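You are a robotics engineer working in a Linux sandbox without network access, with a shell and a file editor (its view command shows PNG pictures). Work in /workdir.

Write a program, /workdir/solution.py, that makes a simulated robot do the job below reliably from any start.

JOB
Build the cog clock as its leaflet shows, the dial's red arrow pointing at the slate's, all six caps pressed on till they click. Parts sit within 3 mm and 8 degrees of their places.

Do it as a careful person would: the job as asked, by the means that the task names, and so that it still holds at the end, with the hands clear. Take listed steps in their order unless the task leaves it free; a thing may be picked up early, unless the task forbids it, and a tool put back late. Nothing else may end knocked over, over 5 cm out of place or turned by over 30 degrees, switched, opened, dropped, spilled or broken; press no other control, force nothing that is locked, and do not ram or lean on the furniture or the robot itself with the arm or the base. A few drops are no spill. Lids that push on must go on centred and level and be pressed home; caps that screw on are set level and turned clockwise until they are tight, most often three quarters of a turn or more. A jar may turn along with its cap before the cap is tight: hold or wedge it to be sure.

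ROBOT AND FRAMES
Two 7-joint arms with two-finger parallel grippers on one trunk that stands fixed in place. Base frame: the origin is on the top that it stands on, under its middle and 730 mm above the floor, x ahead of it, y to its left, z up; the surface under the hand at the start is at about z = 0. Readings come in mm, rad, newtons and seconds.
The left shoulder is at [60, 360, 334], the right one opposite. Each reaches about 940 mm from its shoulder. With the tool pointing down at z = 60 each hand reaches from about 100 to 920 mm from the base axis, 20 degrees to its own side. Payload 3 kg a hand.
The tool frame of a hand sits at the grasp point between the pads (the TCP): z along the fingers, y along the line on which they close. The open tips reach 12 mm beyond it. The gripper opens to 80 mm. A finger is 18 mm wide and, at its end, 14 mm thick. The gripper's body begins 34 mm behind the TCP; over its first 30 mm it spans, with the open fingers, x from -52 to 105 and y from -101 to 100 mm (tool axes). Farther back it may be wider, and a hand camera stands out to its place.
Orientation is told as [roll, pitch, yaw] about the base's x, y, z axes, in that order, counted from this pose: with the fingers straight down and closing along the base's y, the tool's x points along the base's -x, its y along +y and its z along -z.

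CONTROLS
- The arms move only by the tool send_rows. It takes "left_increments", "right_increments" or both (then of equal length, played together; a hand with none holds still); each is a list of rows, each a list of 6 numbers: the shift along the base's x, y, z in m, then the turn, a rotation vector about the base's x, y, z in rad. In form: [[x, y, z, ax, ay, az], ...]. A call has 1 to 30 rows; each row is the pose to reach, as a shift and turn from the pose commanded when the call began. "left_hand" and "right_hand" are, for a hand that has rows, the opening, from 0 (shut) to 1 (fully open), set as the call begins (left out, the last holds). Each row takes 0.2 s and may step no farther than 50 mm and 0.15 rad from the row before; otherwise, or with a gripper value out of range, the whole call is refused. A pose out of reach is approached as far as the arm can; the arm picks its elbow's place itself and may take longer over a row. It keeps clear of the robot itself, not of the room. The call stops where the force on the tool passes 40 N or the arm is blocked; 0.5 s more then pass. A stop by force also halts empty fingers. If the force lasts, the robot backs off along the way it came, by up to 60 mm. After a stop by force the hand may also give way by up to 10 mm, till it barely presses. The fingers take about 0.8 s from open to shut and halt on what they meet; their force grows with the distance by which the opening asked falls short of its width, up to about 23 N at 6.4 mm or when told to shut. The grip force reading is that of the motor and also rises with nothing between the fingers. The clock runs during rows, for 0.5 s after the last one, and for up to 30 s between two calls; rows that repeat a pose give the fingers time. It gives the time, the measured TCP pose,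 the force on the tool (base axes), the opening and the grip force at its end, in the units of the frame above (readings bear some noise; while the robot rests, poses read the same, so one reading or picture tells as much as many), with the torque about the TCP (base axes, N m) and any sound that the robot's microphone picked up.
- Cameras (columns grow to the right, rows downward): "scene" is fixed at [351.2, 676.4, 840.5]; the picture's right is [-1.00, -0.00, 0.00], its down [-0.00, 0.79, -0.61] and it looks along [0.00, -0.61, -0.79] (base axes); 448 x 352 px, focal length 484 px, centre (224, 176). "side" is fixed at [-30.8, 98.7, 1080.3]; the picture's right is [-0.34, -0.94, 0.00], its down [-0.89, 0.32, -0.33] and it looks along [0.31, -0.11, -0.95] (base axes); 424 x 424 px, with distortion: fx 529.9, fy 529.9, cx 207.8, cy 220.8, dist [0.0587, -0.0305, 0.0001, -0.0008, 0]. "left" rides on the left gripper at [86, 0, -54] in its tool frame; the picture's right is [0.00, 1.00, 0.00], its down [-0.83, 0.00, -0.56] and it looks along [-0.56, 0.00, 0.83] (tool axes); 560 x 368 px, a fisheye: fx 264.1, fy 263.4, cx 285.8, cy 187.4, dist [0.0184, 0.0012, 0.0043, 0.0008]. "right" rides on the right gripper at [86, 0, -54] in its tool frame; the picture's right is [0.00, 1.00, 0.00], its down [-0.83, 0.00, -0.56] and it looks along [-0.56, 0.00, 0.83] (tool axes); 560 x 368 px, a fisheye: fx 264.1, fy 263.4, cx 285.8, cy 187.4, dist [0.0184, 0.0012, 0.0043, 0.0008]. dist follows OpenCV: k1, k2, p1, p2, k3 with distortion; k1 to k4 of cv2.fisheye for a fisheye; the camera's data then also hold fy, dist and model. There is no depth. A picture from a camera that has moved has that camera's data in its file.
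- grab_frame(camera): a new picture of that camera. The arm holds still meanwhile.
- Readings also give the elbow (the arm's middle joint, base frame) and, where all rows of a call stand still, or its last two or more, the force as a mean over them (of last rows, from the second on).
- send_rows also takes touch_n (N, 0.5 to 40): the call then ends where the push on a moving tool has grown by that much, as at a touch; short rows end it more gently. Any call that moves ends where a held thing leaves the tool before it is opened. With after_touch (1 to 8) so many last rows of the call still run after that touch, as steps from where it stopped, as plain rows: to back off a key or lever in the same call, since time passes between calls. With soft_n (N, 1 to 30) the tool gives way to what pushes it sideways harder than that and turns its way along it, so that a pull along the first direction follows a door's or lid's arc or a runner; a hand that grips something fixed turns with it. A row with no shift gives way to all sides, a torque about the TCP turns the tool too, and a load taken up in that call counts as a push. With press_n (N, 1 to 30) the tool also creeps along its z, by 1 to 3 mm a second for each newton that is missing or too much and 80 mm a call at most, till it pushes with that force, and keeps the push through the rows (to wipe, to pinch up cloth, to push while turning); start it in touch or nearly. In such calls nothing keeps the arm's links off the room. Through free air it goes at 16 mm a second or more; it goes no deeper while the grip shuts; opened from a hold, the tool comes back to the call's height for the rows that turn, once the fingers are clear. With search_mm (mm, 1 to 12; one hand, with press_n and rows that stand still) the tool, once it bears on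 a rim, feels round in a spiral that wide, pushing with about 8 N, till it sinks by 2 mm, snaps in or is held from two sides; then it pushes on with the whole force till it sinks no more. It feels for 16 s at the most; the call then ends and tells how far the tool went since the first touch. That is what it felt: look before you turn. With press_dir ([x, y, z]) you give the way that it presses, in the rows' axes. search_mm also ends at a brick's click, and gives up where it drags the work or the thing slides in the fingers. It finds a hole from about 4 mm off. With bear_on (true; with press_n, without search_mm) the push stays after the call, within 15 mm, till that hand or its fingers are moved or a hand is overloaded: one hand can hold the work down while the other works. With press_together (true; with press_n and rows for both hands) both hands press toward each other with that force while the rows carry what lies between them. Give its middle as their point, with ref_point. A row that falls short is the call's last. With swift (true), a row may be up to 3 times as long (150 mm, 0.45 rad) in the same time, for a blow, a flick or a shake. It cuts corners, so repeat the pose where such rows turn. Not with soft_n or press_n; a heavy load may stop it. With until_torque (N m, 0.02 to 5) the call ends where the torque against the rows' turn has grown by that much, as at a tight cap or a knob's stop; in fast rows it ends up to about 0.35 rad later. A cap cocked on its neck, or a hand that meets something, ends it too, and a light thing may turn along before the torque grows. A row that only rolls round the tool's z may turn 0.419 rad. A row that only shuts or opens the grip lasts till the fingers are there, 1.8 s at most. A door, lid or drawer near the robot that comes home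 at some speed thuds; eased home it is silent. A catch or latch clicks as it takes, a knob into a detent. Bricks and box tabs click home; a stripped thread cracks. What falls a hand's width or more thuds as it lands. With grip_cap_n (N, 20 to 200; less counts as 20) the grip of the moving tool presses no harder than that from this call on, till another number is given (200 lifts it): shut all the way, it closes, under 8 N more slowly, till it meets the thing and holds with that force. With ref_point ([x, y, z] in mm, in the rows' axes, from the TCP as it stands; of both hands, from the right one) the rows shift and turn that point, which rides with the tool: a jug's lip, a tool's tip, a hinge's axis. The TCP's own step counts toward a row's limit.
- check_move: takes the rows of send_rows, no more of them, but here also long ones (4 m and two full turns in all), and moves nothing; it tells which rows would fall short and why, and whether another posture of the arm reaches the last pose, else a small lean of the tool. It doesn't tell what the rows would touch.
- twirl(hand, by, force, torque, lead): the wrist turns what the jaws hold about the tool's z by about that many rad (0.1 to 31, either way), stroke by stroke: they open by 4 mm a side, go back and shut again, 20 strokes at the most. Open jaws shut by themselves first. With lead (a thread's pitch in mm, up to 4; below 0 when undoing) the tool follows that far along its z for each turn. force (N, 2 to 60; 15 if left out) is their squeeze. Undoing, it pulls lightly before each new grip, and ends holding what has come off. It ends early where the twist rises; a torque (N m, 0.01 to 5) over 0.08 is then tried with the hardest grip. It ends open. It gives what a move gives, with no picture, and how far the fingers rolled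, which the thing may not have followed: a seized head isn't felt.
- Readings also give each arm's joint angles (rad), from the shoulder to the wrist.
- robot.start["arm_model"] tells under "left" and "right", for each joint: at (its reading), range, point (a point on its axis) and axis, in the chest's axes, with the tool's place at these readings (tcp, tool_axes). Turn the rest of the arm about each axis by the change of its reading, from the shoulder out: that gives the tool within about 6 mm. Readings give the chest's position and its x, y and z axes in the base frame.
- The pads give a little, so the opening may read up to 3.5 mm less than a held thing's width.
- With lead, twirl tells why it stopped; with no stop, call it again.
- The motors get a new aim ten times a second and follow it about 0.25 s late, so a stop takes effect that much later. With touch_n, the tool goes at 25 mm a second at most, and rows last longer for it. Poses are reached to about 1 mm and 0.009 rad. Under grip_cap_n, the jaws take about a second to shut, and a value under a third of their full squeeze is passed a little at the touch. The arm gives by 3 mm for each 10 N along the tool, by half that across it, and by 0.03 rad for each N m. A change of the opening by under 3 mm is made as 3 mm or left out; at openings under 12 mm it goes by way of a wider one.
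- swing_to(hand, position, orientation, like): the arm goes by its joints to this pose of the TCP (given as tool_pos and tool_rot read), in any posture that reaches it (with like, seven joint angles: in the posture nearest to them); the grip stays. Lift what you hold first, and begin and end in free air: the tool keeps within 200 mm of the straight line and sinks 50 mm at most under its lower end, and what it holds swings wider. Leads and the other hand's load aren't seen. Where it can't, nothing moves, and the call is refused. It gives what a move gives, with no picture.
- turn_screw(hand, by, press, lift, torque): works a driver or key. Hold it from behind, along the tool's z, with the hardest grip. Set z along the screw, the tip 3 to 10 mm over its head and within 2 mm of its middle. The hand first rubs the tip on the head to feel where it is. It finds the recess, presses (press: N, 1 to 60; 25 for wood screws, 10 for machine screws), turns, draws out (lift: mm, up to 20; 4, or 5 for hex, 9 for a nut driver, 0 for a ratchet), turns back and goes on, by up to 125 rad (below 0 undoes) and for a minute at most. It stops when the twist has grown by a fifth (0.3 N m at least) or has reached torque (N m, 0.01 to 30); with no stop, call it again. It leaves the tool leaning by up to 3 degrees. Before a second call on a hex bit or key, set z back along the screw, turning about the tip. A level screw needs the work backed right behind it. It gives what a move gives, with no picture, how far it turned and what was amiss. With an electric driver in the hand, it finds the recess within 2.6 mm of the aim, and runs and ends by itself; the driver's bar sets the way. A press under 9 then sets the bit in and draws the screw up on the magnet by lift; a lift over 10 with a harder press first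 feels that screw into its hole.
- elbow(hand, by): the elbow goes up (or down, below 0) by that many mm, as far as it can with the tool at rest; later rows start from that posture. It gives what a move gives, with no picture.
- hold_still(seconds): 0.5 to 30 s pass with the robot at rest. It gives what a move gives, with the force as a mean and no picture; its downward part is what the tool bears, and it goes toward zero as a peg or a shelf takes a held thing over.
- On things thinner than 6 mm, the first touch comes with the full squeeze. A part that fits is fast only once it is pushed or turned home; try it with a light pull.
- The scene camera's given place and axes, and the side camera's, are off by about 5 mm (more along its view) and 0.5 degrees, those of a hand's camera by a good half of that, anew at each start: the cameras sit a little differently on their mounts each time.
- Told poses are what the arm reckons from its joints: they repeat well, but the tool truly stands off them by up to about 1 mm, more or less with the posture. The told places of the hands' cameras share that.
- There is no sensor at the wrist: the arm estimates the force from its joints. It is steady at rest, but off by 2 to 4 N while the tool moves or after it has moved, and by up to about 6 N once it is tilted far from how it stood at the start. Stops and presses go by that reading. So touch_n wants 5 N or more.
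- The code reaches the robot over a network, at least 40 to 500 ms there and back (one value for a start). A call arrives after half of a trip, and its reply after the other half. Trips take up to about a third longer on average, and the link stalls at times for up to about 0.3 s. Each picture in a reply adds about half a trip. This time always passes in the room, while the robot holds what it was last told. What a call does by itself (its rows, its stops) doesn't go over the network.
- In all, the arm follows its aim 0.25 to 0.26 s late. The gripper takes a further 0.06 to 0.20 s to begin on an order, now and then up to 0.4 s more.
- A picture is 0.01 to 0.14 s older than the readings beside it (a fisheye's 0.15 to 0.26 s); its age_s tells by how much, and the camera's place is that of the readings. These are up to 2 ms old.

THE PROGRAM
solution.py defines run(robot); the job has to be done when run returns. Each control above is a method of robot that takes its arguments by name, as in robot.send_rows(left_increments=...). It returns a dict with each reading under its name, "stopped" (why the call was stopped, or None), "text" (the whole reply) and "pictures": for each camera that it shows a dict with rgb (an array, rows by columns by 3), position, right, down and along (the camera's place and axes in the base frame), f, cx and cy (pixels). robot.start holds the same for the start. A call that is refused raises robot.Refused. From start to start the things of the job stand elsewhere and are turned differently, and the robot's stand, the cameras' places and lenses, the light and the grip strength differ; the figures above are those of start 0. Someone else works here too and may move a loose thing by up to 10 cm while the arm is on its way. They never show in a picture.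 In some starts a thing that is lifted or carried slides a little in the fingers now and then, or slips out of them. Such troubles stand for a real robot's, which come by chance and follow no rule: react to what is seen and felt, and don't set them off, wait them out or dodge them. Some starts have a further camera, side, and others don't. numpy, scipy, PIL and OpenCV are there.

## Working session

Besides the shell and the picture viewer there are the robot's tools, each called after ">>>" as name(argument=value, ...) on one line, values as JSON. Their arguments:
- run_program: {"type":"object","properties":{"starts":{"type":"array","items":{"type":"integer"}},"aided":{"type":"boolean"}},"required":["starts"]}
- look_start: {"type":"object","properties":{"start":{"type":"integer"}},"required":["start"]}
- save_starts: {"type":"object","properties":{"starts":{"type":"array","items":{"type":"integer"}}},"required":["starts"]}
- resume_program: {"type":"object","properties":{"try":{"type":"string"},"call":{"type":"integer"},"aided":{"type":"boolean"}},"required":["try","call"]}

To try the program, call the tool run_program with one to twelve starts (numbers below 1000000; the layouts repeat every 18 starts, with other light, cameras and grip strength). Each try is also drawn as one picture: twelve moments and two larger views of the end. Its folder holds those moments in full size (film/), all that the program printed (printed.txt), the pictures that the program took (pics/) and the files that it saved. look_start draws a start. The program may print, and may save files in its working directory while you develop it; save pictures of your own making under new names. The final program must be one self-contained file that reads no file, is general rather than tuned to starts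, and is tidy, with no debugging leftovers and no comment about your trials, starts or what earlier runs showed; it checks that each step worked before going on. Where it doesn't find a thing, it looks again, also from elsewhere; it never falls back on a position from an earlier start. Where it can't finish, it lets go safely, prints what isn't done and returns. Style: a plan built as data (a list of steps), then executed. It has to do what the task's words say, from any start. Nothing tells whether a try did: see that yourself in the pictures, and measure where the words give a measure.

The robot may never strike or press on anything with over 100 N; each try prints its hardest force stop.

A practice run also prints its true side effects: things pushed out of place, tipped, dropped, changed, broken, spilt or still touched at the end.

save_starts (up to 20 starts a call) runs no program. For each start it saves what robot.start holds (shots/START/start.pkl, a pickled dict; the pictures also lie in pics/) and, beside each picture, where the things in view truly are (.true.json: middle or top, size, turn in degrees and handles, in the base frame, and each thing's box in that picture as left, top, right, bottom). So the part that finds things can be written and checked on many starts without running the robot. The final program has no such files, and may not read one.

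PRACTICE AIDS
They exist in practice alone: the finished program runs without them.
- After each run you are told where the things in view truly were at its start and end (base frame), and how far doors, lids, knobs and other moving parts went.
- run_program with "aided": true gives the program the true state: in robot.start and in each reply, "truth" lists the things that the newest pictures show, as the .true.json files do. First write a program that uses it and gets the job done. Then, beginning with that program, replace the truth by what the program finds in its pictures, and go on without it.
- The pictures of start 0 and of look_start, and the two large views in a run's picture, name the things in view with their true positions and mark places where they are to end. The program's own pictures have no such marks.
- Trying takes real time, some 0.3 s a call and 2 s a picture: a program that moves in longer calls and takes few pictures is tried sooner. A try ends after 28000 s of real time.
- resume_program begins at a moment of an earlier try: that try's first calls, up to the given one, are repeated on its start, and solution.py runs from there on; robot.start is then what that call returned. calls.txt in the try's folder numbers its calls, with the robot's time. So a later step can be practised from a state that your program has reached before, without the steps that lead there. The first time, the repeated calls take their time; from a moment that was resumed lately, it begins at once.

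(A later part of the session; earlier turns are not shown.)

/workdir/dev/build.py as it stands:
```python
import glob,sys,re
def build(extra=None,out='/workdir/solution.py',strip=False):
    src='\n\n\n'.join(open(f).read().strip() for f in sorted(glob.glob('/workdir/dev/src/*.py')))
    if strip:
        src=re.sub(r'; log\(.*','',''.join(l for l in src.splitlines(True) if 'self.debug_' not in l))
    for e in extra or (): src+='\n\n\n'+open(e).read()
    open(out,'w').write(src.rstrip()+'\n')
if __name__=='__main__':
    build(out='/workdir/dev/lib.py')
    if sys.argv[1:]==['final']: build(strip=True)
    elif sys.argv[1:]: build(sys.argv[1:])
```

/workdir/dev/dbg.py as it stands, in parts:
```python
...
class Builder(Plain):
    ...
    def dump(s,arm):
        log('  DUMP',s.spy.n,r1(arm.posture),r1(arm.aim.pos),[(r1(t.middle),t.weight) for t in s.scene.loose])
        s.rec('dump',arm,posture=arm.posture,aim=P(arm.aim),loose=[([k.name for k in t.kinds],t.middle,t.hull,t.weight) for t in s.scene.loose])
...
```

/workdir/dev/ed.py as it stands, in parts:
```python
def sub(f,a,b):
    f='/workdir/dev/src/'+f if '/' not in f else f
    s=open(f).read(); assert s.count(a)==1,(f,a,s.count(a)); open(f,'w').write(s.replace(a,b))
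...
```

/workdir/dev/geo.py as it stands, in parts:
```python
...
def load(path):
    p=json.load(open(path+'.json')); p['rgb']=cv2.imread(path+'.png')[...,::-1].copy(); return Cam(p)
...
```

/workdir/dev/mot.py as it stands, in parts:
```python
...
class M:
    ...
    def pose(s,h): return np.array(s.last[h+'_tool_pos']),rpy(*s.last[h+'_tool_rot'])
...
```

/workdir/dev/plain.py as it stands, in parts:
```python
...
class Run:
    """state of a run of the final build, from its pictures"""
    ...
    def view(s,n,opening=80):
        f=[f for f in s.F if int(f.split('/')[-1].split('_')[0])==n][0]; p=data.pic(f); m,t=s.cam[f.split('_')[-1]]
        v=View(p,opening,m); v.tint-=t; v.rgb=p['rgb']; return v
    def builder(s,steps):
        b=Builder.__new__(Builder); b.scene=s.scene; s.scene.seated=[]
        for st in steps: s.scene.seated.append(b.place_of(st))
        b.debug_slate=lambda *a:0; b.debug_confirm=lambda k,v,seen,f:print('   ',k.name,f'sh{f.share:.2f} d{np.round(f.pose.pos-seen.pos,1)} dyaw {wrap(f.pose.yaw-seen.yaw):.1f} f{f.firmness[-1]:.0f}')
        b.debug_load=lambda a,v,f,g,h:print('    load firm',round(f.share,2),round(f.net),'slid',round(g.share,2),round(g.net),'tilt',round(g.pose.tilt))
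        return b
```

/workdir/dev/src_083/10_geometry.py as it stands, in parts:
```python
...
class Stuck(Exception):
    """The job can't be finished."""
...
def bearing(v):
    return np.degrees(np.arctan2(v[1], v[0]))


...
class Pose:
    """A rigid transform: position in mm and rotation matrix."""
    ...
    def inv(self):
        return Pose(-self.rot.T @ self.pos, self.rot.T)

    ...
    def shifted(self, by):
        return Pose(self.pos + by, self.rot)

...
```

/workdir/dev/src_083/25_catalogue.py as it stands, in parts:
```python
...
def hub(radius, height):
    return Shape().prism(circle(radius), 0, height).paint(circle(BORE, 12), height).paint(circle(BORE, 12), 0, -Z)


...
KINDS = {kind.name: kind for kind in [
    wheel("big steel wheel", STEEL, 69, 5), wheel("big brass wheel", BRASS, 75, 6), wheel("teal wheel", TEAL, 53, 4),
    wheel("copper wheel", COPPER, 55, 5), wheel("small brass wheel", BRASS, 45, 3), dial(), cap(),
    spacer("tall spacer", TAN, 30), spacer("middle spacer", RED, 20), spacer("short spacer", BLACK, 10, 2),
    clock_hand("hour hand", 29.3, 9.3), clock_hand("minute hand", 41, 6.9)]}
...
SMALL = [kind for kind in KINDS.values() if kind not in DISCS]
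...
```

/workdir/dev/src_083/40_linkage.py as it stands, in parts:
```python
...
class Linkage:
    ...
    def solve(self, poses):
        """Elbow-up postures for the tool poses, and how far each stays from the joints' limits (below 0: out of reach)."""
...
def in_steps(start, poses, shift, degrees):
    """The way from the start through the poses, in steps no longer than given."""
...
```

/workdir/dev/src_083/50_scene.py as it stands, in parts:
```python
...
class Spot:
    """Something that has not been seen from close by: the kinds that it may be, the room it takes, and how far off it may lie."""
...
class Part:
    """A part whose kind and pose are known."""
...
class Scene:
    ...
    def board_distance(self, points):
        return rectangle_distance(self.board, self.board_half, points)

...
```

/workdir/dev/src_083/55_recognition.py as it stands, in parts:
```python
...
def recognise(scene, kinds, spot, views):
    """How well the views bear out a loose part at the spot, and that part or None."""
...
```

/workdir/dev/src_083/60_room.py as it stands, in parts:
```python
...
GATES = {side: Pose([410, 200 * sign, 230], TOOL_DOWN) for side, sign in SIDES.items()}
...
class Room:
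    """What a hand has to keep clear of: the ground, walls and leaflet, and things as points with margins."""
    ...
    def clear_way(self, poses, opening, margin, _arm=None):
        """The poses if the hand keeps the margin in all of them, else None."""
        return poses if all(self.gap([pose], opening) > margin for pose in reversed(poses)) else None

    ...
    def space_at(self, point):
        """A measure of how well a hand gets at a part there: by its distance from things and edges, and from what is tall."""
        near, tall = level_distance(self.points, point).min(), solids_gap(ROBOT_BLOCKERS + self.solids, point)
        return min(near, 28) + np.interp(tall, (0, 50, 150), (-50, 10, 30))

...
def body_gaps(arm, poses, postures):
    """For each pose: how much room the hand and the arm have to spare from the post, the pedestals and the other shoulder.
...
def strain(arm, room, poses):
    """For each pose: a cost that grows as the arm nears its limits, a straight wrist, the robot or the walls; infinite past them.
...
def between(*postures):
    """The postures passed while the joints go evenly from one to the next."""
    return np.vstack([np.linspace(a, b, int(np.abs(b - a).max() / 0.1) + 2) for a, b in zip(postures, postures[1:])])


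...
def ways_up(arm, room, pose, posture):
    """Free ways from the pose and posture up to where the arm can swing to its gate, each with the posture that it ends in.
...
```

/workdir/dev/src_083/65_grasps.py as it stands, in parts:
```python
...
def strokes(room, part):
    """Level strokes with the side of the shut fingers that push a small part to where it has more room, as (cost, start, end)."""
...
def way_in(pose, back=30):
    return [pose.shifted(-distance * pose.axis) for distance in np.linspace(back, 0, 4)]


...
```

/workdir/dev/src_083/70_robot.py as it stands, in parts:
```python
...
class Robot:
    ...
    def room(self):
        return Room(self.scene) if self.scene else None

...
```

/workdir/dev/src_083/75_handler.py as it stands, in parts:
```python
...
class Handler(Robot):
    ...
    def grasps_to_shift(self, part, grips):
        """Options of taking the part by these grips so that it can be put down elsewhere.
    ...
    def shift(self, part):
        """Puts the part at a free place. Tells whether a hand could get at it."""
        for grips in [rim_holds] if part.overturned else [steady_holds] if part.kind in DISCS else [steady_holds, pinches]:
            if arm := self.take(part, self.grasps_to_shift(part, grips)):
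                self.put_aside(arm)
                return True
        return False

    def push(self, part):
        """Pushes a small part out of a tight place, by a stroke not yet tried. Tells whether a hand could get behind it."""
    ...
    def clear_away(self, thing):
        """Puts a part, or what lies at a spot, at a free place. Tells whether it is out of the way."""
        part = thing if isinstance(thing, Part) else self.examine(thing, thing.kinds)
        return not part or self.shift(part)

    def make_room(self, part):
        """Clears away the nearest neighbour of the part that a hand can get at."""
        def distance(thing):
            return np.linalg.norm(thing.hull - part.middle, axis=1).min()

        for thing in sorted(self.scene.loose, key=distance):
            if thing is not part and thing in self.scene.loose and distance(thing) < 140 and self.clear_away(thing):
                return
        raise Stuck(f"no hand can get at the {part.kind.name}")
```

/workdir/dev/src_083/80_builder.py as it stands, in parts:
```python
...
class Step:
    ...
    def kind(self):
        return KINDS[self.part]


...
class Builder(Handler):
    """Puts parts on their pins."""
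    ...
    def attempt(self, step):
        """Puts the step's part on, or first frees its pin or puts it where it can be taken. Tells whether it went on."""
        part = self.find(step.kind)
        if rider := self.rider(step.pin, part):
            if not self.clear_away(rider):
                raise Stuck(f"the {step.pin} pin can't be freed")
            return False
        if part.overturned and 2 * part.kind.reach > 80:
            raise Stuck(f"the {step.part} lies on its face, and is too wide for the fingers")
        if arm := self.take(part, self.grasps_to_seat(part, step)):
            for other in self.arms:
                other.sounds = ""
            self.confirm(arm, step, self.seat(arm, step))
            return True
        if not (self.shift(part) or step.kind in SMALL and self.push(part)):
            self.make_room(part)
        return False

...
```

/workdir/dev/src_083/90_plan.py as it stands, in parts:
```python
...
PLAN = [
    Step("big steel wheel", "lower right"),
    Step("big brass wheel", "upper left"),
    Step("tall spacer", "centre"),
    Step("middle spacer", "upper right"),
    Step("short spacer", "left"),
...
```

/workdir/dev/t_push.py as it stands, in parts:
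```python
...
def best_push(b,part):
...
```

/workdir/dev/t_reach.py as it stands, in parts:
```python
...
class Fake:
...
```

```bash
cd /workdir && cat dev/t_reach.py | head -40; cat dev/pn.py; python dev/pn.py 083_start1648 010,021,262,270,277,365,372,390,398,403,435,447 4
```

```text
import sys,os; os.environ['OMP_NUM_THREADS']=os.environ['OPENBLAS_NUM_THREADS']='1'; sys.path.insert(0,'/workdir/dev')
from lib import *; import lib,data,pickle,time
np.set_printoptions(precision=0,suppress=True,linewidth=200,legacy='1.25')
class Fake:
    class Refused(Exception): pass
    def __init__(s,n): s.start=pickle.load(open(f'/workdir/shots/{n}/start.pkl','rb'))
def setup(s):
    sc,spots,caps=pickle.load(open(f'/tmp/scene{s}.pkl','rb'))
    for sp in spots: sp.kinds=[KINDS[k.name] for k in sp.kinds]
    sc.loose=list(spots); b=Builder(Fake(s)); b.scene=sc; return b,sc,spots
def one(s):
    b,sc,spots=setup(s); out=[]
    for sp in spots:
        if sp.middle[0]>160 and not (sp.middle[0]<190 and abs(sp.middle[1])>290): continue
        k=sp.kinds[0]; g=sc.ground(sp.middle[None])[0]
        part=Part(k,Pose([*sp.middle[:2],g])); sc.loose=[t for t in spots if t is not sp]+[part]
        room=Room(sc); opts=list(b.grasps_to_shift(part)); res=[]; best=[]
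        for arm in b.arms:
            ends=[o[1] for o in opts]
            q,slack=arm.linkage.solve(ends); bg=body_gaps(arm,ends,q); bg[slack<0.02]=-99
            order=np.argsort(-bg); good=[]
            for i in order[:40]:
                if bg[i]>-30 and opts[i][2](arm): good.append(i)
                if len(good)>=8: break
            best.append(bg[good[0]] if good else -99); res.append(f"{arm.side[0]}: "+(f"{bg[good[0]]:.0f}..{bg[good[-1]]:.0f} n{len(good)} tilt{180-ends[good[0]].tilt:.0f} sl{slack[good[0]]:.2f}" if good else '-'))
        if max(best)<12: out.append(f"{s} {k.name} {sp.middle} w{sp.weight:.1f} "+' | '.join(res))
    return '\n'.join(out)
if __name__=='__main__':
    from multiprocessing import Pool
    for text in Pool(2).imap(one,[int(a) for a in sys.argv[1:]] or range(18)):
        if text: print(text)
import sys,cv2,numpy as np,glob
# pn.py run a b [cols]: contact sheet of the pictures whose file number lies in a..b ; or pn.py run n,n,n
d='/workdir/runs/'+sys.argv[1]
F=sorted((f for f in glob.glob(f'{d}/pics/*.png') if '/000_' not in f),key=lambda f:int(f.split('/')[-1].split('_')[0]))
num=lambda f:int(f.split('/')[-1].split('_')[0])
if ',' in sys.argv[2]: S=[int(x) for x in sys.argv[2].split(',') if x]; F=[f for f in F if num(f) in S]; c=int(sys.argv[3]) if len(sys.argv)>3 else 3
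else: F=[f for f in F if int(sys.argv[2])<=num(f)<=int(sys.argv[3])]; c=int(sys.argv[4]) if len(sys.argv)>4 else 3
ims=[]
for f in F:
    im=cv2.imread(f); im=(255*(im/255.)**0.75).astype(np.uint8)
    cv2.putText(im,f.split('/')[-1],(4,16),0,0.5,(0,255,255),1,cv2.LINE_AA); ims.append(im)
c=min(c,len(ims))
while len(ims)%c: ims.append(ims[0]*0)
cv2.imwrite('/workdir/view/a.png',np.vstack([np.hstack(ims[i:i+c]) for i in range(0,len(ims),c)]))
```

View /workdir/view/a.png

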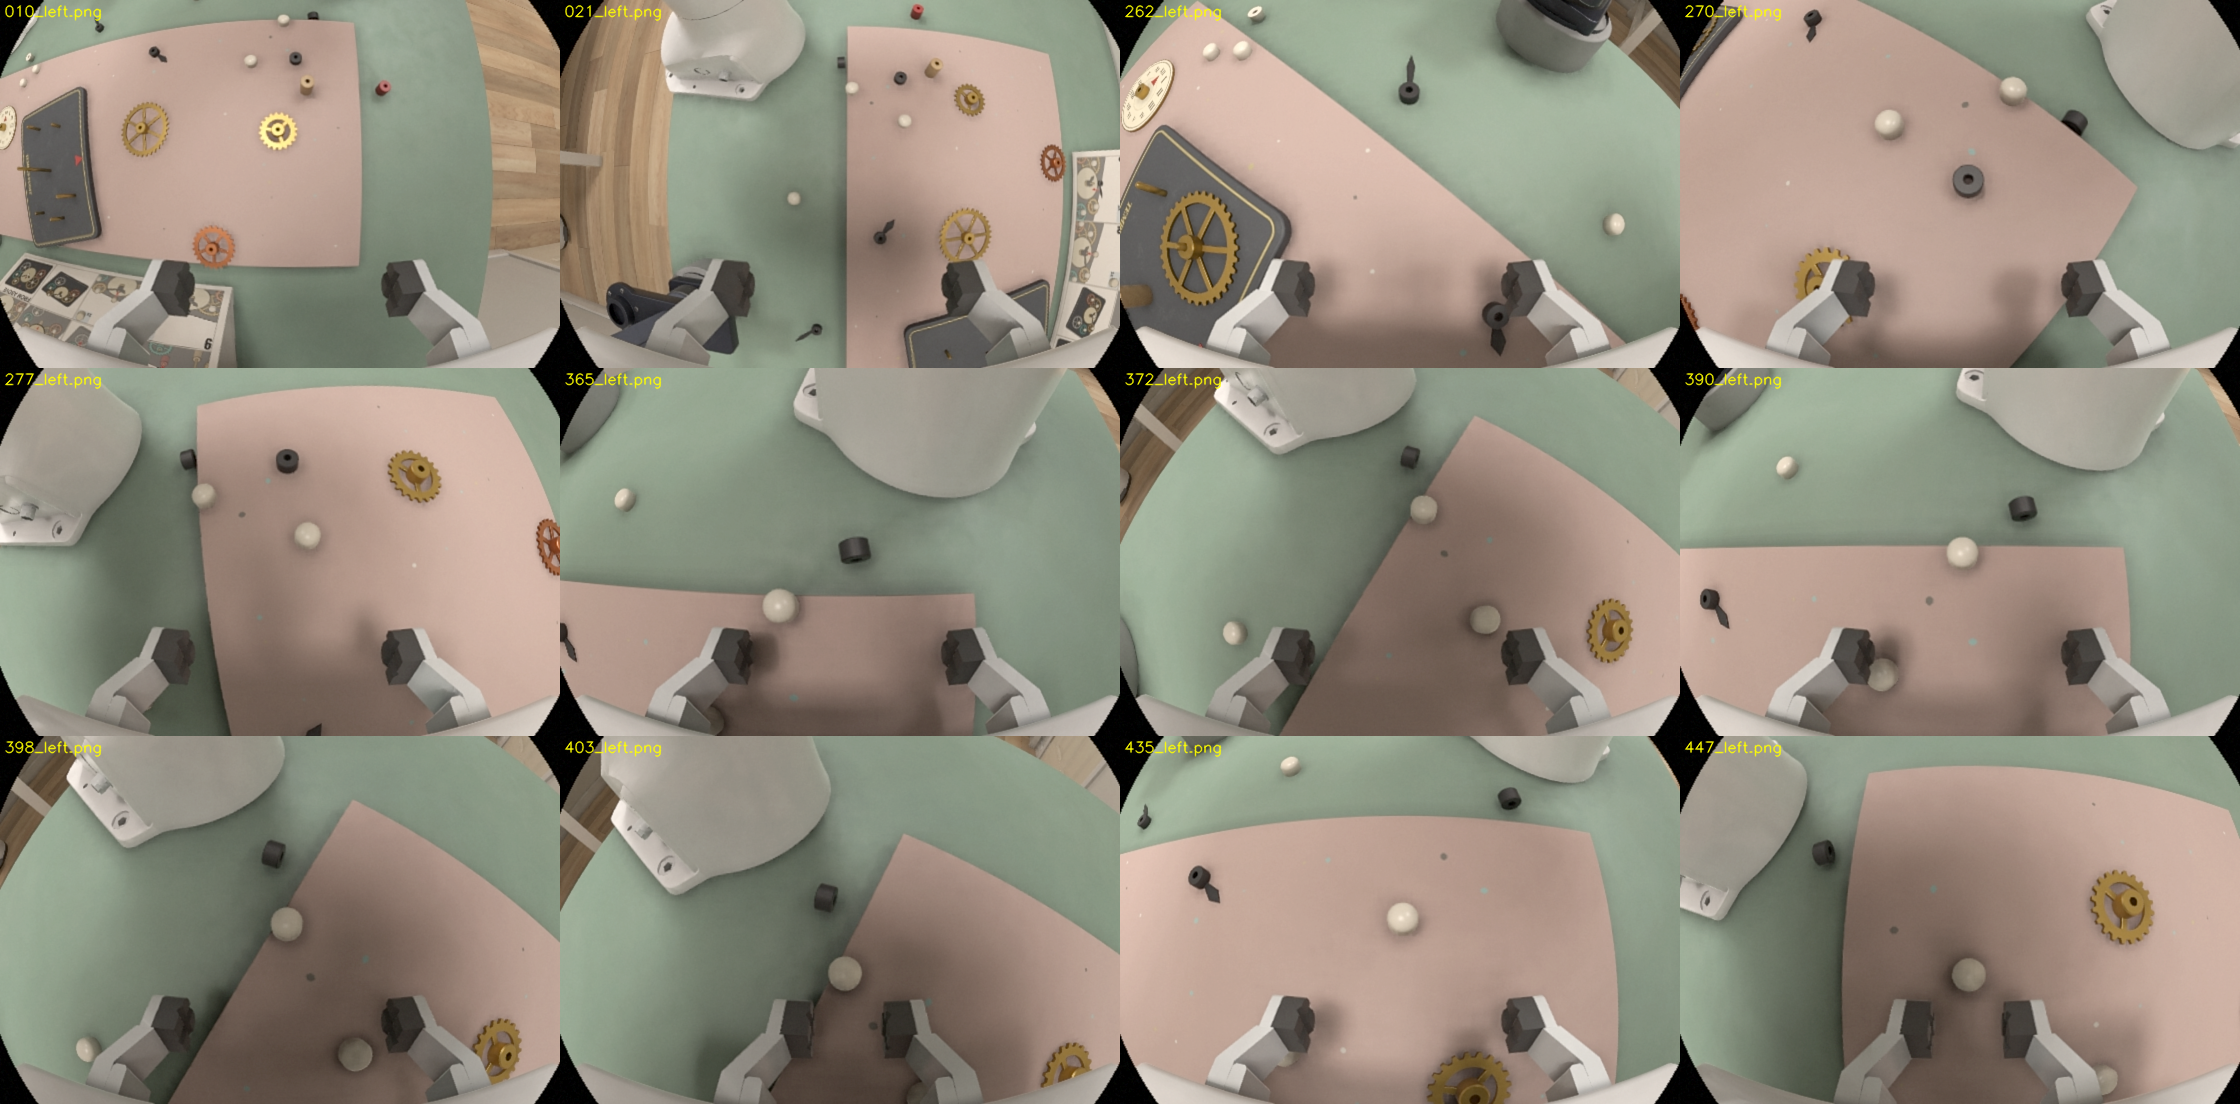

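```bash
cd /workdir && sed -n 300,340p runs/083_start1648/calls.txt | awk '{printf "%s:%s:%s ",$1,$2,substr($4,1,5)}'; echo; cat > dev/t_84.py <<'EOF'
from plain import *
from t_reach import Fake
import time,sys,pickle
r=Run('083_start1648'); sc=r.scene; r.builder(PLAN[:5]); b=Builder(Fake(10)); b.scene=sc
k=KINDS['short spacer']; cap=KINDS['cap']
def rec(kind,at,ns): return recognise(sc,[kind],Spot([kind],np.array(at,float),None,1,12),[r.view(n) for n in ns])[1]
p0=rec(k,[182,313,5],(328,335)); p1=rec(k,[166,307,5],(365,372)); c=rec(cap,[200,270,17],(390,398))
print(p0.middle,100*p0.pose.axis,p1.middle,100*p1.pose.axis,c and c.middle,'board edge',sc.board.pos[0]-sc.board_half[0],sc.board.yaw,sc.board_distance(p0.middle),sc.board_distance(p1.middle))
pickle.dump((sc,[(p.pose.pos,p.pose.rot) for p in (p0,p1,c)]),open('/tmp/s1648.pkl','wb'))
EOF
python dev/t_84.py; cat > dev/t_85.py <<'EOF'
from t_reach import *
from t_push import best_push
sc,P=pickle.load(open('/tmp/s1648.pkl','rb')); sc.seated=[]; b=Builder(Fake(10)); b.scene=sc
k=KINDS['short spacer']; p0,p1=(Part(k,Pose(*p)) for p in P[:2]); c=Part(KINDS['cap'],Pose(*P[2]))
def show(part,others,grips):
    sc.loose=[*others,part]; t0=time.time(); room=Room(sc); opts=list(b.grasps_to_shift(part,grips)); text=f"{grips.__name__} {part.middle} others {len(others)} opts {len(opts)} {time.time()-t0:.0f}s"
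    for arm in b.arms if opts else ():
        arm.aim=GATES[arm.side]; ends=[o[1] for o in opts]; cs=strain(arm,room,ends)+[o[0] for o in opts]; out=[]; n=0
        for i in np.argsort(cs):
            if not np.isfinite(cs[i]) or len(out)>=3: break
            w=opts[i][2](arm); n+=1
            if w:
                q,sl=arm.linkage.solve(w[-1:]); g=body_gaps(arm,w[-1:],q); hub=w[-1].inv@part.middle
                out.append(f"c{cs[i]:.0f} g{g[0]:.0f} y{bearing(-ends[i].rot[:,0]):.0f} t{180-ends[i].tilt:.0f} h{hub[0]:.0f},{hub[1]:.0f},{hub[2]:.0f} sl{sl[0]:.2f} up{int(next(ways_up(arm,room,w[0],arm.linkage.solve(w[:1])[0][0]),None) is not None)}")
        text+=f"\n    {arm.side[0]} {np.isfinite(cs).sum()} {n} "+' | '.join(out)
    print(text,flush=True)
if __name__=='__main__':
  for part,others in((p0,[c]),(p0,[]),(p1,[])):
    for g in(steady_holds,pinches): show(part,others,g)
    print('  push',best_push(b,part))
EOF
python dev/t_85.py
```

```text
300:499.8:swing 301:500.2:check 302:500.7:check 303:503.6:swing 304:504.1:check 305:506.0:send_ 306:507.8:send_ 307:510.5:send_ 308:512.9:send_ 309:514.6:send_ 310:516.7:send_ 311:517.2:check 312:520.1:swing 313:520.5:check 314:522.7:swing 315:524.8:swing 316:525.3:check 317:527.2:swing 318:527.7:check 319:529.6:send_ 320:531.7:send_ 321:532.1:grab_ 322:533.0:check 323:534.9:send_ 324:537.1:swing 325:537.6:check 326:539.4:send_ 327:541.3:send_ 328:542.0:grab_ 329:550.0:check 330:551.7:send_ 331:553.7:swing 332:554.1:check 333:556.4:swing 334:558.5:swing 335:559.0:check 336:559.5:check 337:560.1:check 338:562.2:swing 339:564.3:swing 340:564.8:check 
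[183. 314.   8.] [100.   8.   0.] [167. 308.   8.] [98. 18.  0.] [196. 273.  18.] board edge 191.65579063647544 0.1270573370698209 8.078778868372552 23.833801025935315
steady_holds [183. 314.   8.] others 1 opts 198 2s
    l 4 4 
    r 22 22 
pinches [183. 314.   8.] others 1 opts 406 1s
    l 21 21 
    r 46 46 
  push 130 l c37 d[-16. -16.   0.] t45 | l c37 d[-31. -54.   0.] t45 | r c-3 d[-19. -11.   0.] t45 | r c-3 d[-16. -16.   0.] t45
steady_holds [183. 314.   8.] others 0 opts 198 2s
    l 4 4 
    r 22 13 c112 g-2 y-175 t30 h8,0,8 sl0.75 up1 | c121 g-3 y-178 t30 h8,-0,10 sl0.70 up1 | c156 g-8 y-173 t23 h8,0,10 sl0.83 up1
pinches [183. 314.   8.] others 0 opts 406 1s
    l 21 21 
    r 46 46 c87 g-1 y180 t30 h6,-13,8 sl0.80 up1 | c104 g-0 y180 t30 h6,-26,8 sl0.84 up1
  push 140 l c37 d[-16. -16.   0.] t45 | l c37 d[-31. -54.   0.] t45 | r c-3 d[-19. -11.   0.] t45 | r c-3 d[-16. -16.   0.] t45
steady_holds [167. 308.   8.] others 0 opts 430 2s
    l 6 6 
    r 10 10 c164 g-7 y-164 t31 h6,0,12 sl0.82 up1
pinches [167. 308.   8.] others 0 opts 1864 1s
    l 19 19 
    r 65 65 
  push 50 r c81 d[-16. -60.   0.] t30 | r c85 d[ -6. -21.   0.] t30
```

```bash
cd /workdir/dev && cat > e1.py <<'EOF'
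from ed import *
sub('60_room.py','np.interp(tall, (0, 50, 150), (-50, 10, 30))','np.interp(tall, (0, 60, 80, 150), (-120, 0, 16, 30))')
between('75_handler.py','    def make_room(self, part):',None,'''    def make_room(self, part, radius):
        """Clears away the part's nearest neighbour within the radius that a hand can get at. Tells whether there was one."""
        def distance(thing):
            return np.linalg.norm(thing.hull - part.middle, axis=1).min()

        near = sorted((thing for thing in self.scene.loose if thing is not part and distance(thing) < radius), key=distance)
        return any(thing in self.scene.loose and self.clear_away(thing) for thing in near)

    def free(self, part):
        """Moves the part, or what hems it in. Where a push ends is unsure, so close neighbours are cleared away before one."""
        if not (self.shift(part) or self.make_room(part, 60) or part.kind in SMALL and self.push(part)
                or self.make_room(part, 140)):
            raise Stuck(f"no hand can get at the {part.kind.name}")
''')
sub('80_builder.py','''        if not (self.shift(part) or step.kind in SMALL and self.push(part)):
            self.make_room(part)
        return False''','''        self.free(part)
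        return False''')
EOF
python e1.py && rm e1.py && cd .. && tail -n 22 dev/src/75_handler.py && cat dev/x_resume.py && grep -n 'make_room\|push' dev/dbg.py; python dev/build.py final && cat > dev/t_86.py <<'EOF'
from t_85 import *
def pushes(part,others):
    sc.loose=[*others,part]; room,rest=Room(sc,part),Room(sc,ignored=part); S=list(strokes(rest,part))
    for arm in b.arms if S else ():
        arm.aim=GATES[arm.side]; c=strain(arm,room,[s[1] for s in S])+[s[0] for s in S]; out=[]
        for i in np.argsort(c):
            if not np.isfinite(c[i]) or len(out)>=6: break
            _,start,end=S[i]; w=[way_in(start)[0],start,end]
            if room.clear_way(way_in(start),0,0.5) and rest.clear_way(in_steps(start,[end],10,90),0,0.5) and np.isfinite(strain(arm,room,[*w,end.shifted(25*Z)])).all() and next(ways_up(arm,room,w[0],arm.linkage.solve(w[:1])[0][0]),None):
                q,sl=arm.linkage.solve(w); out.append(f"c{c[i]:.0f} d{(end.pos-start.pos)[:2]} t{180-start.tilt:.0f} g{body_gaps(arm,w,q).min():.0f} sl{sl.min():.2f}")
        print(part.middle,len(others),arm.side,' | '.join(out))
for part,others in((p0,[c]),(p0,[]),(p1,[])): pushes(part,others)
EOF
python dev/t_86.py
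```

```text
            self.scene.expect(part.carried(Pose((arm.pose.pos - start.pos) * (X + Y))), spread=25)
            arm.move([arm.aim.shifted(above.pos - start.pos)], stride=12)
        return bool(arm)

    def clear_away(self, thing):
        """Puts a part, or what lies at a spot, at a free place. Tells whether it is out of the way."""
        part = thing if isinstance(thing, Part) else self.examine(thing, thing.kinds)
        return not part or self.shift(part)

    def make_room(self, part, radius):
        """Clears away the part's nearest neighbour within the radius that a hand can get at. Tells whether there was one."""
        def distance(thing):
            return np.linalg.norm(thing.hull - part.middle, axis=1).min()

        near = sorted((thing for thing in self.scene.loose if thing is not part and distance(thing) < radius), key=distance)
        return any(thing in self.scene.loose and self.clear_away(thing) for thing in near)

    def free(self, part):
        """Moves the part, or what hems it in. Where a push ends is unsure, so close neighbours are cleared away before one."""
        if not (self.shift(part) or self.make_room(part, 60) or part.kind in SMALL and self.push(part)
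                or self.make_room(part, 140)):
            raise Stuck(f"no hand can get at the {part.kind.name}")
DONE = PLAN[:5]
PLAN[:] = PLAN[5:6]
Sound = Builder
class Builder(Sound):
    primed = False
    def take_stock(s):
        super().take_stock()
        if not s.primed:
            s.primed = True
            for step in DONE:
                s.scene.seated.append(s.place_of(step))
78:    def push(s,part):
79:        t=time.process_time(); r=super().push(part); log(' push',s.spy.n,part.kind.name,r1(part.middle),r and (s.busy.side,r1(s.pushed_from[-1].pos),'tilt',round(180-s.busy.pose.tilt),'to',r1(s.scene.loose[-1].middle)),f'{time.process_time()-t:.0f}s'); return r
91:        log('  entry',s.spy.n,ok,'nudge,brink',*s.br,'at',r1(((arm.pose.pos-end.pos)*(X+Y))@end.rot)[:2],'depth',r1(brink-arm.pose.pos[2]),arm.side); s.rec('push',arm,ok=ok,end=P(end),at=P(arm.pose))
[183. 314.   8.] 1 left c32 d[-31. -54.] t45 g-3 sl0.08 | c55 d[-16. -60.] t45 g-1 sl0.08 | c70 d[-11. -19.] t45 g-2 sl0.08 | c100 d[ -6. -21.] t45 g-1 sl0.08
[183. 314.   8.] 1 right c-8 d[-31. -54.] t45 g-3 sl0.79 | c3 d[-16. -60.] t30 g-3 sl0.77 | c9 d[-16. -60.] t45 g-1 sl0.70 | c30 d[-11. -19.] t45 g-2 sl0.79 | c48 d[ -6. -21.] t30 g-1 sl0.77 | c50 d[ -0. -22.] t30 g-1 sl0.69
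[183. 314.   8.] 0 left c32 d[-31. -54.] t45 g-3 sl0.08 | c55 d[-16. -60.] t45 g-1 sl0.08 | c70 d[-11. -19.] t45 g-2 sl0.08 | c100 d[ -6. -21.] t45 g-1 sl0.08
[183. 314.   8.] 0 right c-8 d[-31. -54.] t45 g-3 sl0.79 | c3 d[-16. -60.] t30 g-3 sl0.77 | c9 d[-16. -60.] t45 g-1 sl0.70 | c28 d[ -0. -62.] t30 g-1 sl0.69 | c30 d[-11. -19.] t45 g-2 sl0.79 | c48 d[ -6. -21.] t30 g-1 sl0.77
[167. 308.   8.] 0 left 
[167. 308.   8.] 0 right c27 d[-16. -60.] t30 g-7 sl0.78 | c67 d[ -6. -21.] t30 g-7 sl0.78
```

```bash
cd /workdir && python dev/build.py dev/dbg.py dev/x_resume.py && ls -d runs/082* && head -n 3 runs/082_start1630*/calls.txt; grep -n -i 'resum\|repeat' runs/082*/calls.txt runs/082*/printed.txt | head; sed -n 270,299p runs/083_start1648/calls.txt | awk '{printf "%s:%s:%s ",$1,$2,substr($4,1,5)}'; echo; cat runs/082*1630*/log.txt | cut -c1-170 | tail -n 30
```

```text
runs/082_start1630
1 1.9 s send_rows
2 3.9 s swing_to
3 5.5 s send_rows
270:449.4:grab_ 271:450.4:check 272:452.7:send_ 273:454.7:send_ 274:455.1:grab_ 275:456.1:check 276:458.1:send_ 277:460.5:swing 278:460.9:check 279:463.0:swing 280:465.1:swing 281:465.7:check 282:467.6:swing 283:468.1:check 284:470.0:send_ 285:472.0:send_ 286:472.4:grab_ 287:473.3:check 288:475.2:send_ 289:477.5:swing 290:478.0:check 291:479.7:send_ 292:481.5:send_ 293:481.9:grab_ 294:490.7:send_ 295:491.2:check 296:492.9:send_ 297:495.1:swing 298:495.6:check 299:497.7:swing 
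  # 136 check (row 15: the arm would meet the robot's body; short by 5.0 mm and 0.0 rad; no clear postur
  # 142 check (row 19: the arm would meet the robot's body; short by 11.0 mm and 0.0 rad; no clear postu
  # 144 check (row 29: the arm would meet the robot's body; short by 9.0 mm and 0.0 rad; no clear postur
 take 145 short spacer 225 None  3s
 take 158 short spacer 778 ('right', 16.6, 'hub', [-6.1, -0.0, 10.6], 'tilt', 40, 'yaw', 10, 'j', [0.9, 0.1, 1.5]) p16 sh0.66 d[0.2, 0.9] 2s
  # 159 send_rows {} [238.5, 182.4, 159.3] F [1.7, -0.2, 1.9] w 0.0 the held thing left the tool ['heard: thud']
  TROUBLE the short spacer slipped out of the fingers
 examine 175 p18 [236.4, 182.0, 20.0] 40 -> ('short spacer', [236.8, 179.8, 20.0], 'e[-0.3, -1.2, -0.0] tilt 90/90 ey 0.0') 2s
 take 175 short spacer 0 None  0s
 take 189 short spacer 24 ('left', 14.9, 'hub', [-6.3, -0.0, 9.0], 'tilt', 50, 'yaw', -100, 'j', [0.3, 0.2, 2.7]) p19 sh0.60 d[-0.2, -0.4] 1s
  # 192 send_rows {'touch_n': 7} [327.2, 148.1, 30.4] F [4.1, 2.1, 2.5] w 14.9 touch 
 aside 194 [327.2, 150.9, 20.0] tilt 90
 examine 201 p21 [327.2, 150.9, 20.0] 30 -> ('short spacer', [326.3, 151.1, 20.1], 'e[-0.7, -0.9, 0.1] tilt 89/90 ey 0.0') 4s
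 take 201 short spacer 0 None  0s
 take 211 short spacer 24 ('left', 14.6, 'hub', [-0.5, -0.0, 13.6], 'tilt', 53, 'yaw', -89, 'j', [0.5, 0.1, 2.3]) p22 sh0.60 d[-0.5, -0.2] 1s
  # 216 send_rows {'touch_n': 7} [330.7, 77.8, 29.9] F [0.8, -1.7, -0.6] w 14.6 touch 
 aside 218 [326.8, 71.0, 17.4] tilt 3
 examine 233 p24 [326.8, 71.0, 17.4] 12 -> ('short spacer', [325.8, 69.8, 17.0], 'e[-1.1, -1.2, 0.0] tilt 0/0 ey 0.0') 3s
 take 247 short spacer 96 ('left', 14.9, 'hub', [-0.2, 0.0, 10.5], 'tilt', 12, 'yaw', -45, 'j', [0.3, 0.0, 2.6]) p25 sh0.64 d[-0.2, 0.1] 0s
  load 252 p26 firm sh0.62 net35 d[-1.1, -0.0, -0.0] r[0.0, 0.0] e[-0.8, -1.2, -1.7] tilt 0/0 ey 0.0 | -7
  slate sh0.86 d[0.5, -0.0, 0.1] yaw 12.0 tilt 0.1
  entry 256 True nudge,brink (0, 0) [-0.1, -0.3] at [-0.3, -0.4] depth 4.1 left
  bottom 258 -0.6
  load 259 p27 firm sh0.36 net2 d[-0.2, 0.0, -0.0] r[0.0, -0.0] e[-1.1, -1.8, -1.4] tilt 0/0 ey 0.0 | 3
  seated 261 -0.6 
  slate sh0.88 d[-0.0, -0.2, -0.0] yaw 12.0 tilt 0.1
  confirm 262 p28 sh0.35 d[0.0, -0.0, -0.1] dyaw 0.0 f17 short spacer e[-0.2, -0.6, -0.0] tilt 0/0 ey 0.0
  slate sh0.92 d[-0.7, 0.6, 1.0] yaw 11.8 tilt 0.1
  confirm 275 p29 sh0.48 d[0.0, -0.0, -0.7] dyaw 0.0 f30 short spacer e[-0.9, -0.3, 0.4] tilt 0/0 ey 0.0
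END 281 p29 t 854 cpu 40
```

>>> resume_program(try="083_start1648", call=274, aided=true)

```text
start 1648: the program ran to its end; ended at 846 s after 226 calls; force stops 0; side effects: none; picture: runs/084_start1648/film.png
truly, at the start (base frame, mm): slate plaque middle [397.0, -93.0, 52.0], turned 12.0 degrees; big brass wheel middle [344.0, 86.0, 18.0], turned 6.0 degrees; copper wheel middle [497.0, 187.0, 18.0], turned 2.0 degrees; short spacer middle [182.0, 313.0, 8.0], turned 94.0 degrees; big steel wheel middle [523.0, -344.0, 17.0], turned -45.0 degrees; teal wheel middle [422.0, -323.0, 18.0], turned 119.0 degrees; short spacer middle [257.0, 288.0, 17.0], turned 127.0 degrees; small brass wheel middle [353.0, 267.0, 18.0], turned 19.0 degrees; middle spacer middle [290.0, 403.0, 10.0], turned -54.0 degrees; tall spacer middle [299.0, 301.0, 27.0], turned 78.0 degrees; clock dial middle [307.0, -277.0, 18.0], turned 92.0 degrees; hour hand middle [237.0, 97.0, 17.0], turned -40.0 degrees; minute hand middle [136.0, -55.0, 5.0], turned 127.0 degrees; pearl cap middle [125.0, 136.0, 6.0], turned -97.0 degrees; pearl cap middle [205.0, -188.0, 18.0], turned 77.0 degrees; pearl cap middle [260.0, 231.0, 18.0], turned 53.0 degrees
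truly, at the end (base frame, mm): slate plaque middle [397.0, -93.0, 52.0], turned 12.0 degrees; big brass wheel middle [328.0, -76.0, 30.0], turned -48.0 degrees; copper wheel middle [497.0, 187.0, 18.0], turned 2.0 degrees; short spacer middle [470.0, -59.0, 29.0], turned -1.0 degrees; big steel wheel middle [465.0, -112.0, 30.0], turned 84.0 degrees; teal wheel middle [422.0, -323.0, 18.0], turned 119.0 degrees; short spacer middle [328.0, -132.0, 29.0], turned 65.0 degrees; small brass wheel middle [353.0, 267.0, 18.0], turned 19.0 degrees; middle spacer middle [436.0, -31.0, 34.0], turned -38.0 degrees; tall spacer middle [398.0, -93.0, 39.0], turned 73.0 degrees; clock dial middle [307.0, -277.0, 18.0], turned 92.0 degrees; hour hand middle [237.0, 97.0, 17.0], turned -39.0 degrees; minute hand middle [136.0, -55.0, 5.0], turned 127.0 degrees; pearl cap middle [125.0, 136.0, 6.0], turned -97.0 degrees; pearl cap middle [205.0, -188.0, 18.0], turned 78.0 degrees; pearl cap middle [260.0, 231.0, 18.0], turned 53.0 degrees
The clock is built.
```

```bash
cd /workdir && cat runs/084*/log.txt | cut -c1-180 | head -n 70
```

```text
STEP 4 short spacer right t 463 cpu 1
 stock 36 16 slate [398.1, -91.3, 24.0] 12.0
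 examine 50 p11 [235.0, 94.6, 17.0] 10 -> ('hour hand', [230.5, 90.0, 16.5], 'e[0.4, 1.3, -0.5] tilt 0/0 ey -0.6') 3s
 examine 64 p13 [183.1, 314.2, 5.0] 10 -> ('short spacer', [182.8, 313.9, 8.0], 'e[0.8, 1.0, -0.0] tilt 90/90 ey 0.0') 4s
 take 64 short spacer 0 None  0s
  # 72 check (row 30: the arm would meet the robot's body; short by 6.0 mm and 0.0 rad; no clear postur
 take 73 short spacer 198 None  2s
 take 73 short spacer 418 None  2s
 examine 89 p15 [196.6, 274.9, 17.0] 10 -> ('cap', [196.4, 272.7, 18.0], 'tilt 0') 2s
 take 99 cap 2592 ('left', 14.9, 'hub', [-5.3, -0.0, 10.1], 'tilt', 53, 'yaw', -61, 'j', [0.2, 0.0, 2.8]) p16 sh0.87 d[0.0, -0.2] 11s
 aside 104 [332.5, 169.2, 18.1] tilt 1
 take 104 short spacer 0 None  0s
  # 111 check (row 30: the arm would meet the robot's body; short by 6.0 mm and 0.0 rad; no clear postur
  # 113 check (row 30: the arm would meet the robot's body; short by 6.0 mm and 0.0 rad; no clear postur
  # 115 check (row 30: the arm would meet the robot's body; short by 8.0 mm and 0.0 rad; no clear postur
 take 116 short spacer 198 None  2s
 take 129 short spacer 418 ('right', 15.1, 'hub', [5.7, -0.0, 8.4], 'tilt', 30, 'yaw', -180, 'j', [0.9, 0.0, 1.5]) p17 sh0.44 d[-0.2, 0.1] 2s
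 aside 136 [332.4, 69.0, 20.0] tilt 90
 examine 147 p19 [332.4, 69.0, 20.0] 30 -> ('short spacer', [333.4, 70.8, 20.0], 'e[1.4, 0.9, -0.0] tilt 90/90 ey 0.0') 4s
 take 147 short spacer 0 None  0s
  pre-grasp p20 sh0.28 d[-0.2, -0.1]
 take 166 short spacer 24 ('left', 14.8, 'hub', [-2.6, 0.0, 11.6], 'tilt', 30, 'yaw', -179, 'j', [0.4, 0.1, 2.4]) p20 sh0.28 d[-0.2, -0.1] 1s
 aside 171 [412.6, 109.4, 18.0] tilt 8
  # 178 swing off [1.0, -0.0, -0.4, 2.6, -0.0, 0.6, 1.0] [0.6, -0.0, 0.0, 2.6, -0.0, 0.6, 0.9]
 examine 182 p22 [412.6, 109.4, 18.0] 12 -> ('short spacer', [411.9, 110.0, 17.0], 'e[-0.1, 1.0, 0.0] tilt 0/180 ey 0.0') 3s
 take 193 short spacer 96 ('left', 14.8, 'hub', [0.1, 0.0, 11.1], 'tilt', 12, 'yaw', 3, 'j', [0.3, -0.1, 2.5]) p23 sh0.57 d[-0.3, 0.2] 0s
  load 198 p24 firm sh0.47 net17 d[-0.4, -0.0, 0.0] r[-0.0, 0.0] e[-0.1, 0.2, -0.4] tilt 0/180 ey 0.0 | -10
  slate sh0.82 d[-0.4, -0.5, 0.3] yaw 12.0 tilt 0.3
  entry 202 True nudge,brink (0, 0) [-0.4, -0.0] at [-0.8, -0.2] depth 4.0 left
  bottom 204 -0.2
  load 205 p25 firm sh0.32 net-7 d[-0.5, -0.0, -0.0] r[-0.0, -0.0] e[-0.3, -0.4, -0.6] tilt 0/180 ey 0.0 | 3
  seated 207 -0.2 
  slate sh0.84 d[0.3, 0.3, 0.4] yaw 12.0 tilt 0.3
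  confirm 208 p26 sh0.29 d[0.1, -0.0, -1.0] dyaw 0.0 f14 short spacer e[0.8, 0.3, -0.3] tilt 0/180 ey 0.0
  slate sh0.94 d[0.8, -0.7, 0.5] yaw 12.0 tilt 0.4
  confirm 220 p27 sh0.36 d[0.0, 0.2, -1.2] dyaw 0.0 f25 short spacer e[1.6, -0.3, -0.3] tilt 0/180 ey 0.0
END 226 p27 t 845 cpu 44
```

```bash
cd /workdir && python dev/build.py final && python -m py_compile solution.py && awk 'length>130' solution.py | wc -l; grep -n 'debug\| log(\|truth\|open(' solution.py; diff dev/final_083.py solution.py; cp solution.py dev/final_085.py && rm -rf dev/src_085 && cp -r dev/src dev/src_085
```

```text
0
1437c1437
<         return min(near, 28) + np.interp(tall, (0, 50, 150), (-50, 10, 30))
---
>         return min(near, 28) + np.interp(tall, (0, 60, 80, 150), (-120, 0, 16, 30))
2032,2033c2032,2033
<     def make_room(self, part):
<         """Clears away the nearest neighbour of the part that a hand can get at."""
---
>     def make_room(self, part, radius):
>         """Clears away the part's nearest neighbour within the radius that a hand can get at. Tells whether there was one."""
2037,2040c2037,2044
<         for thing in sorted(self.scene.loose, key=distance):
<             if thing is not part and thing in self.scene.loose and distance(thing) < 140 and self.clear_away(thing):
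<                 return
<         raise Stuck(f"no hand can get at the {part.kind.name}")
---
>         near = sorted((thing for thing in self.scene.loose if thing is not part and distance(thing) < radius), key=distance)
>         return any(thing in self.scene.loose and self.clear_away(thing) for thing in near)
> 
>     def free(self, part):
>         """Moves the part, or what hems it in. Where a push ends is unsure, so close neighbours are cleared away before one."""
>         if not (self.shift(part) or self.make_room(part, 60) or part.kind in SMALL and self.push(part)
>                 or self.make_room(part, 140)):
>             raise Stuck(f"no hand can get at the {part.kind.name}")
2308,2309c2312
<         if not (self.shift(part) or step.kind in SMALL and self.push(part)):
<             self.make_room(part)
---
>         self.free(part)
```

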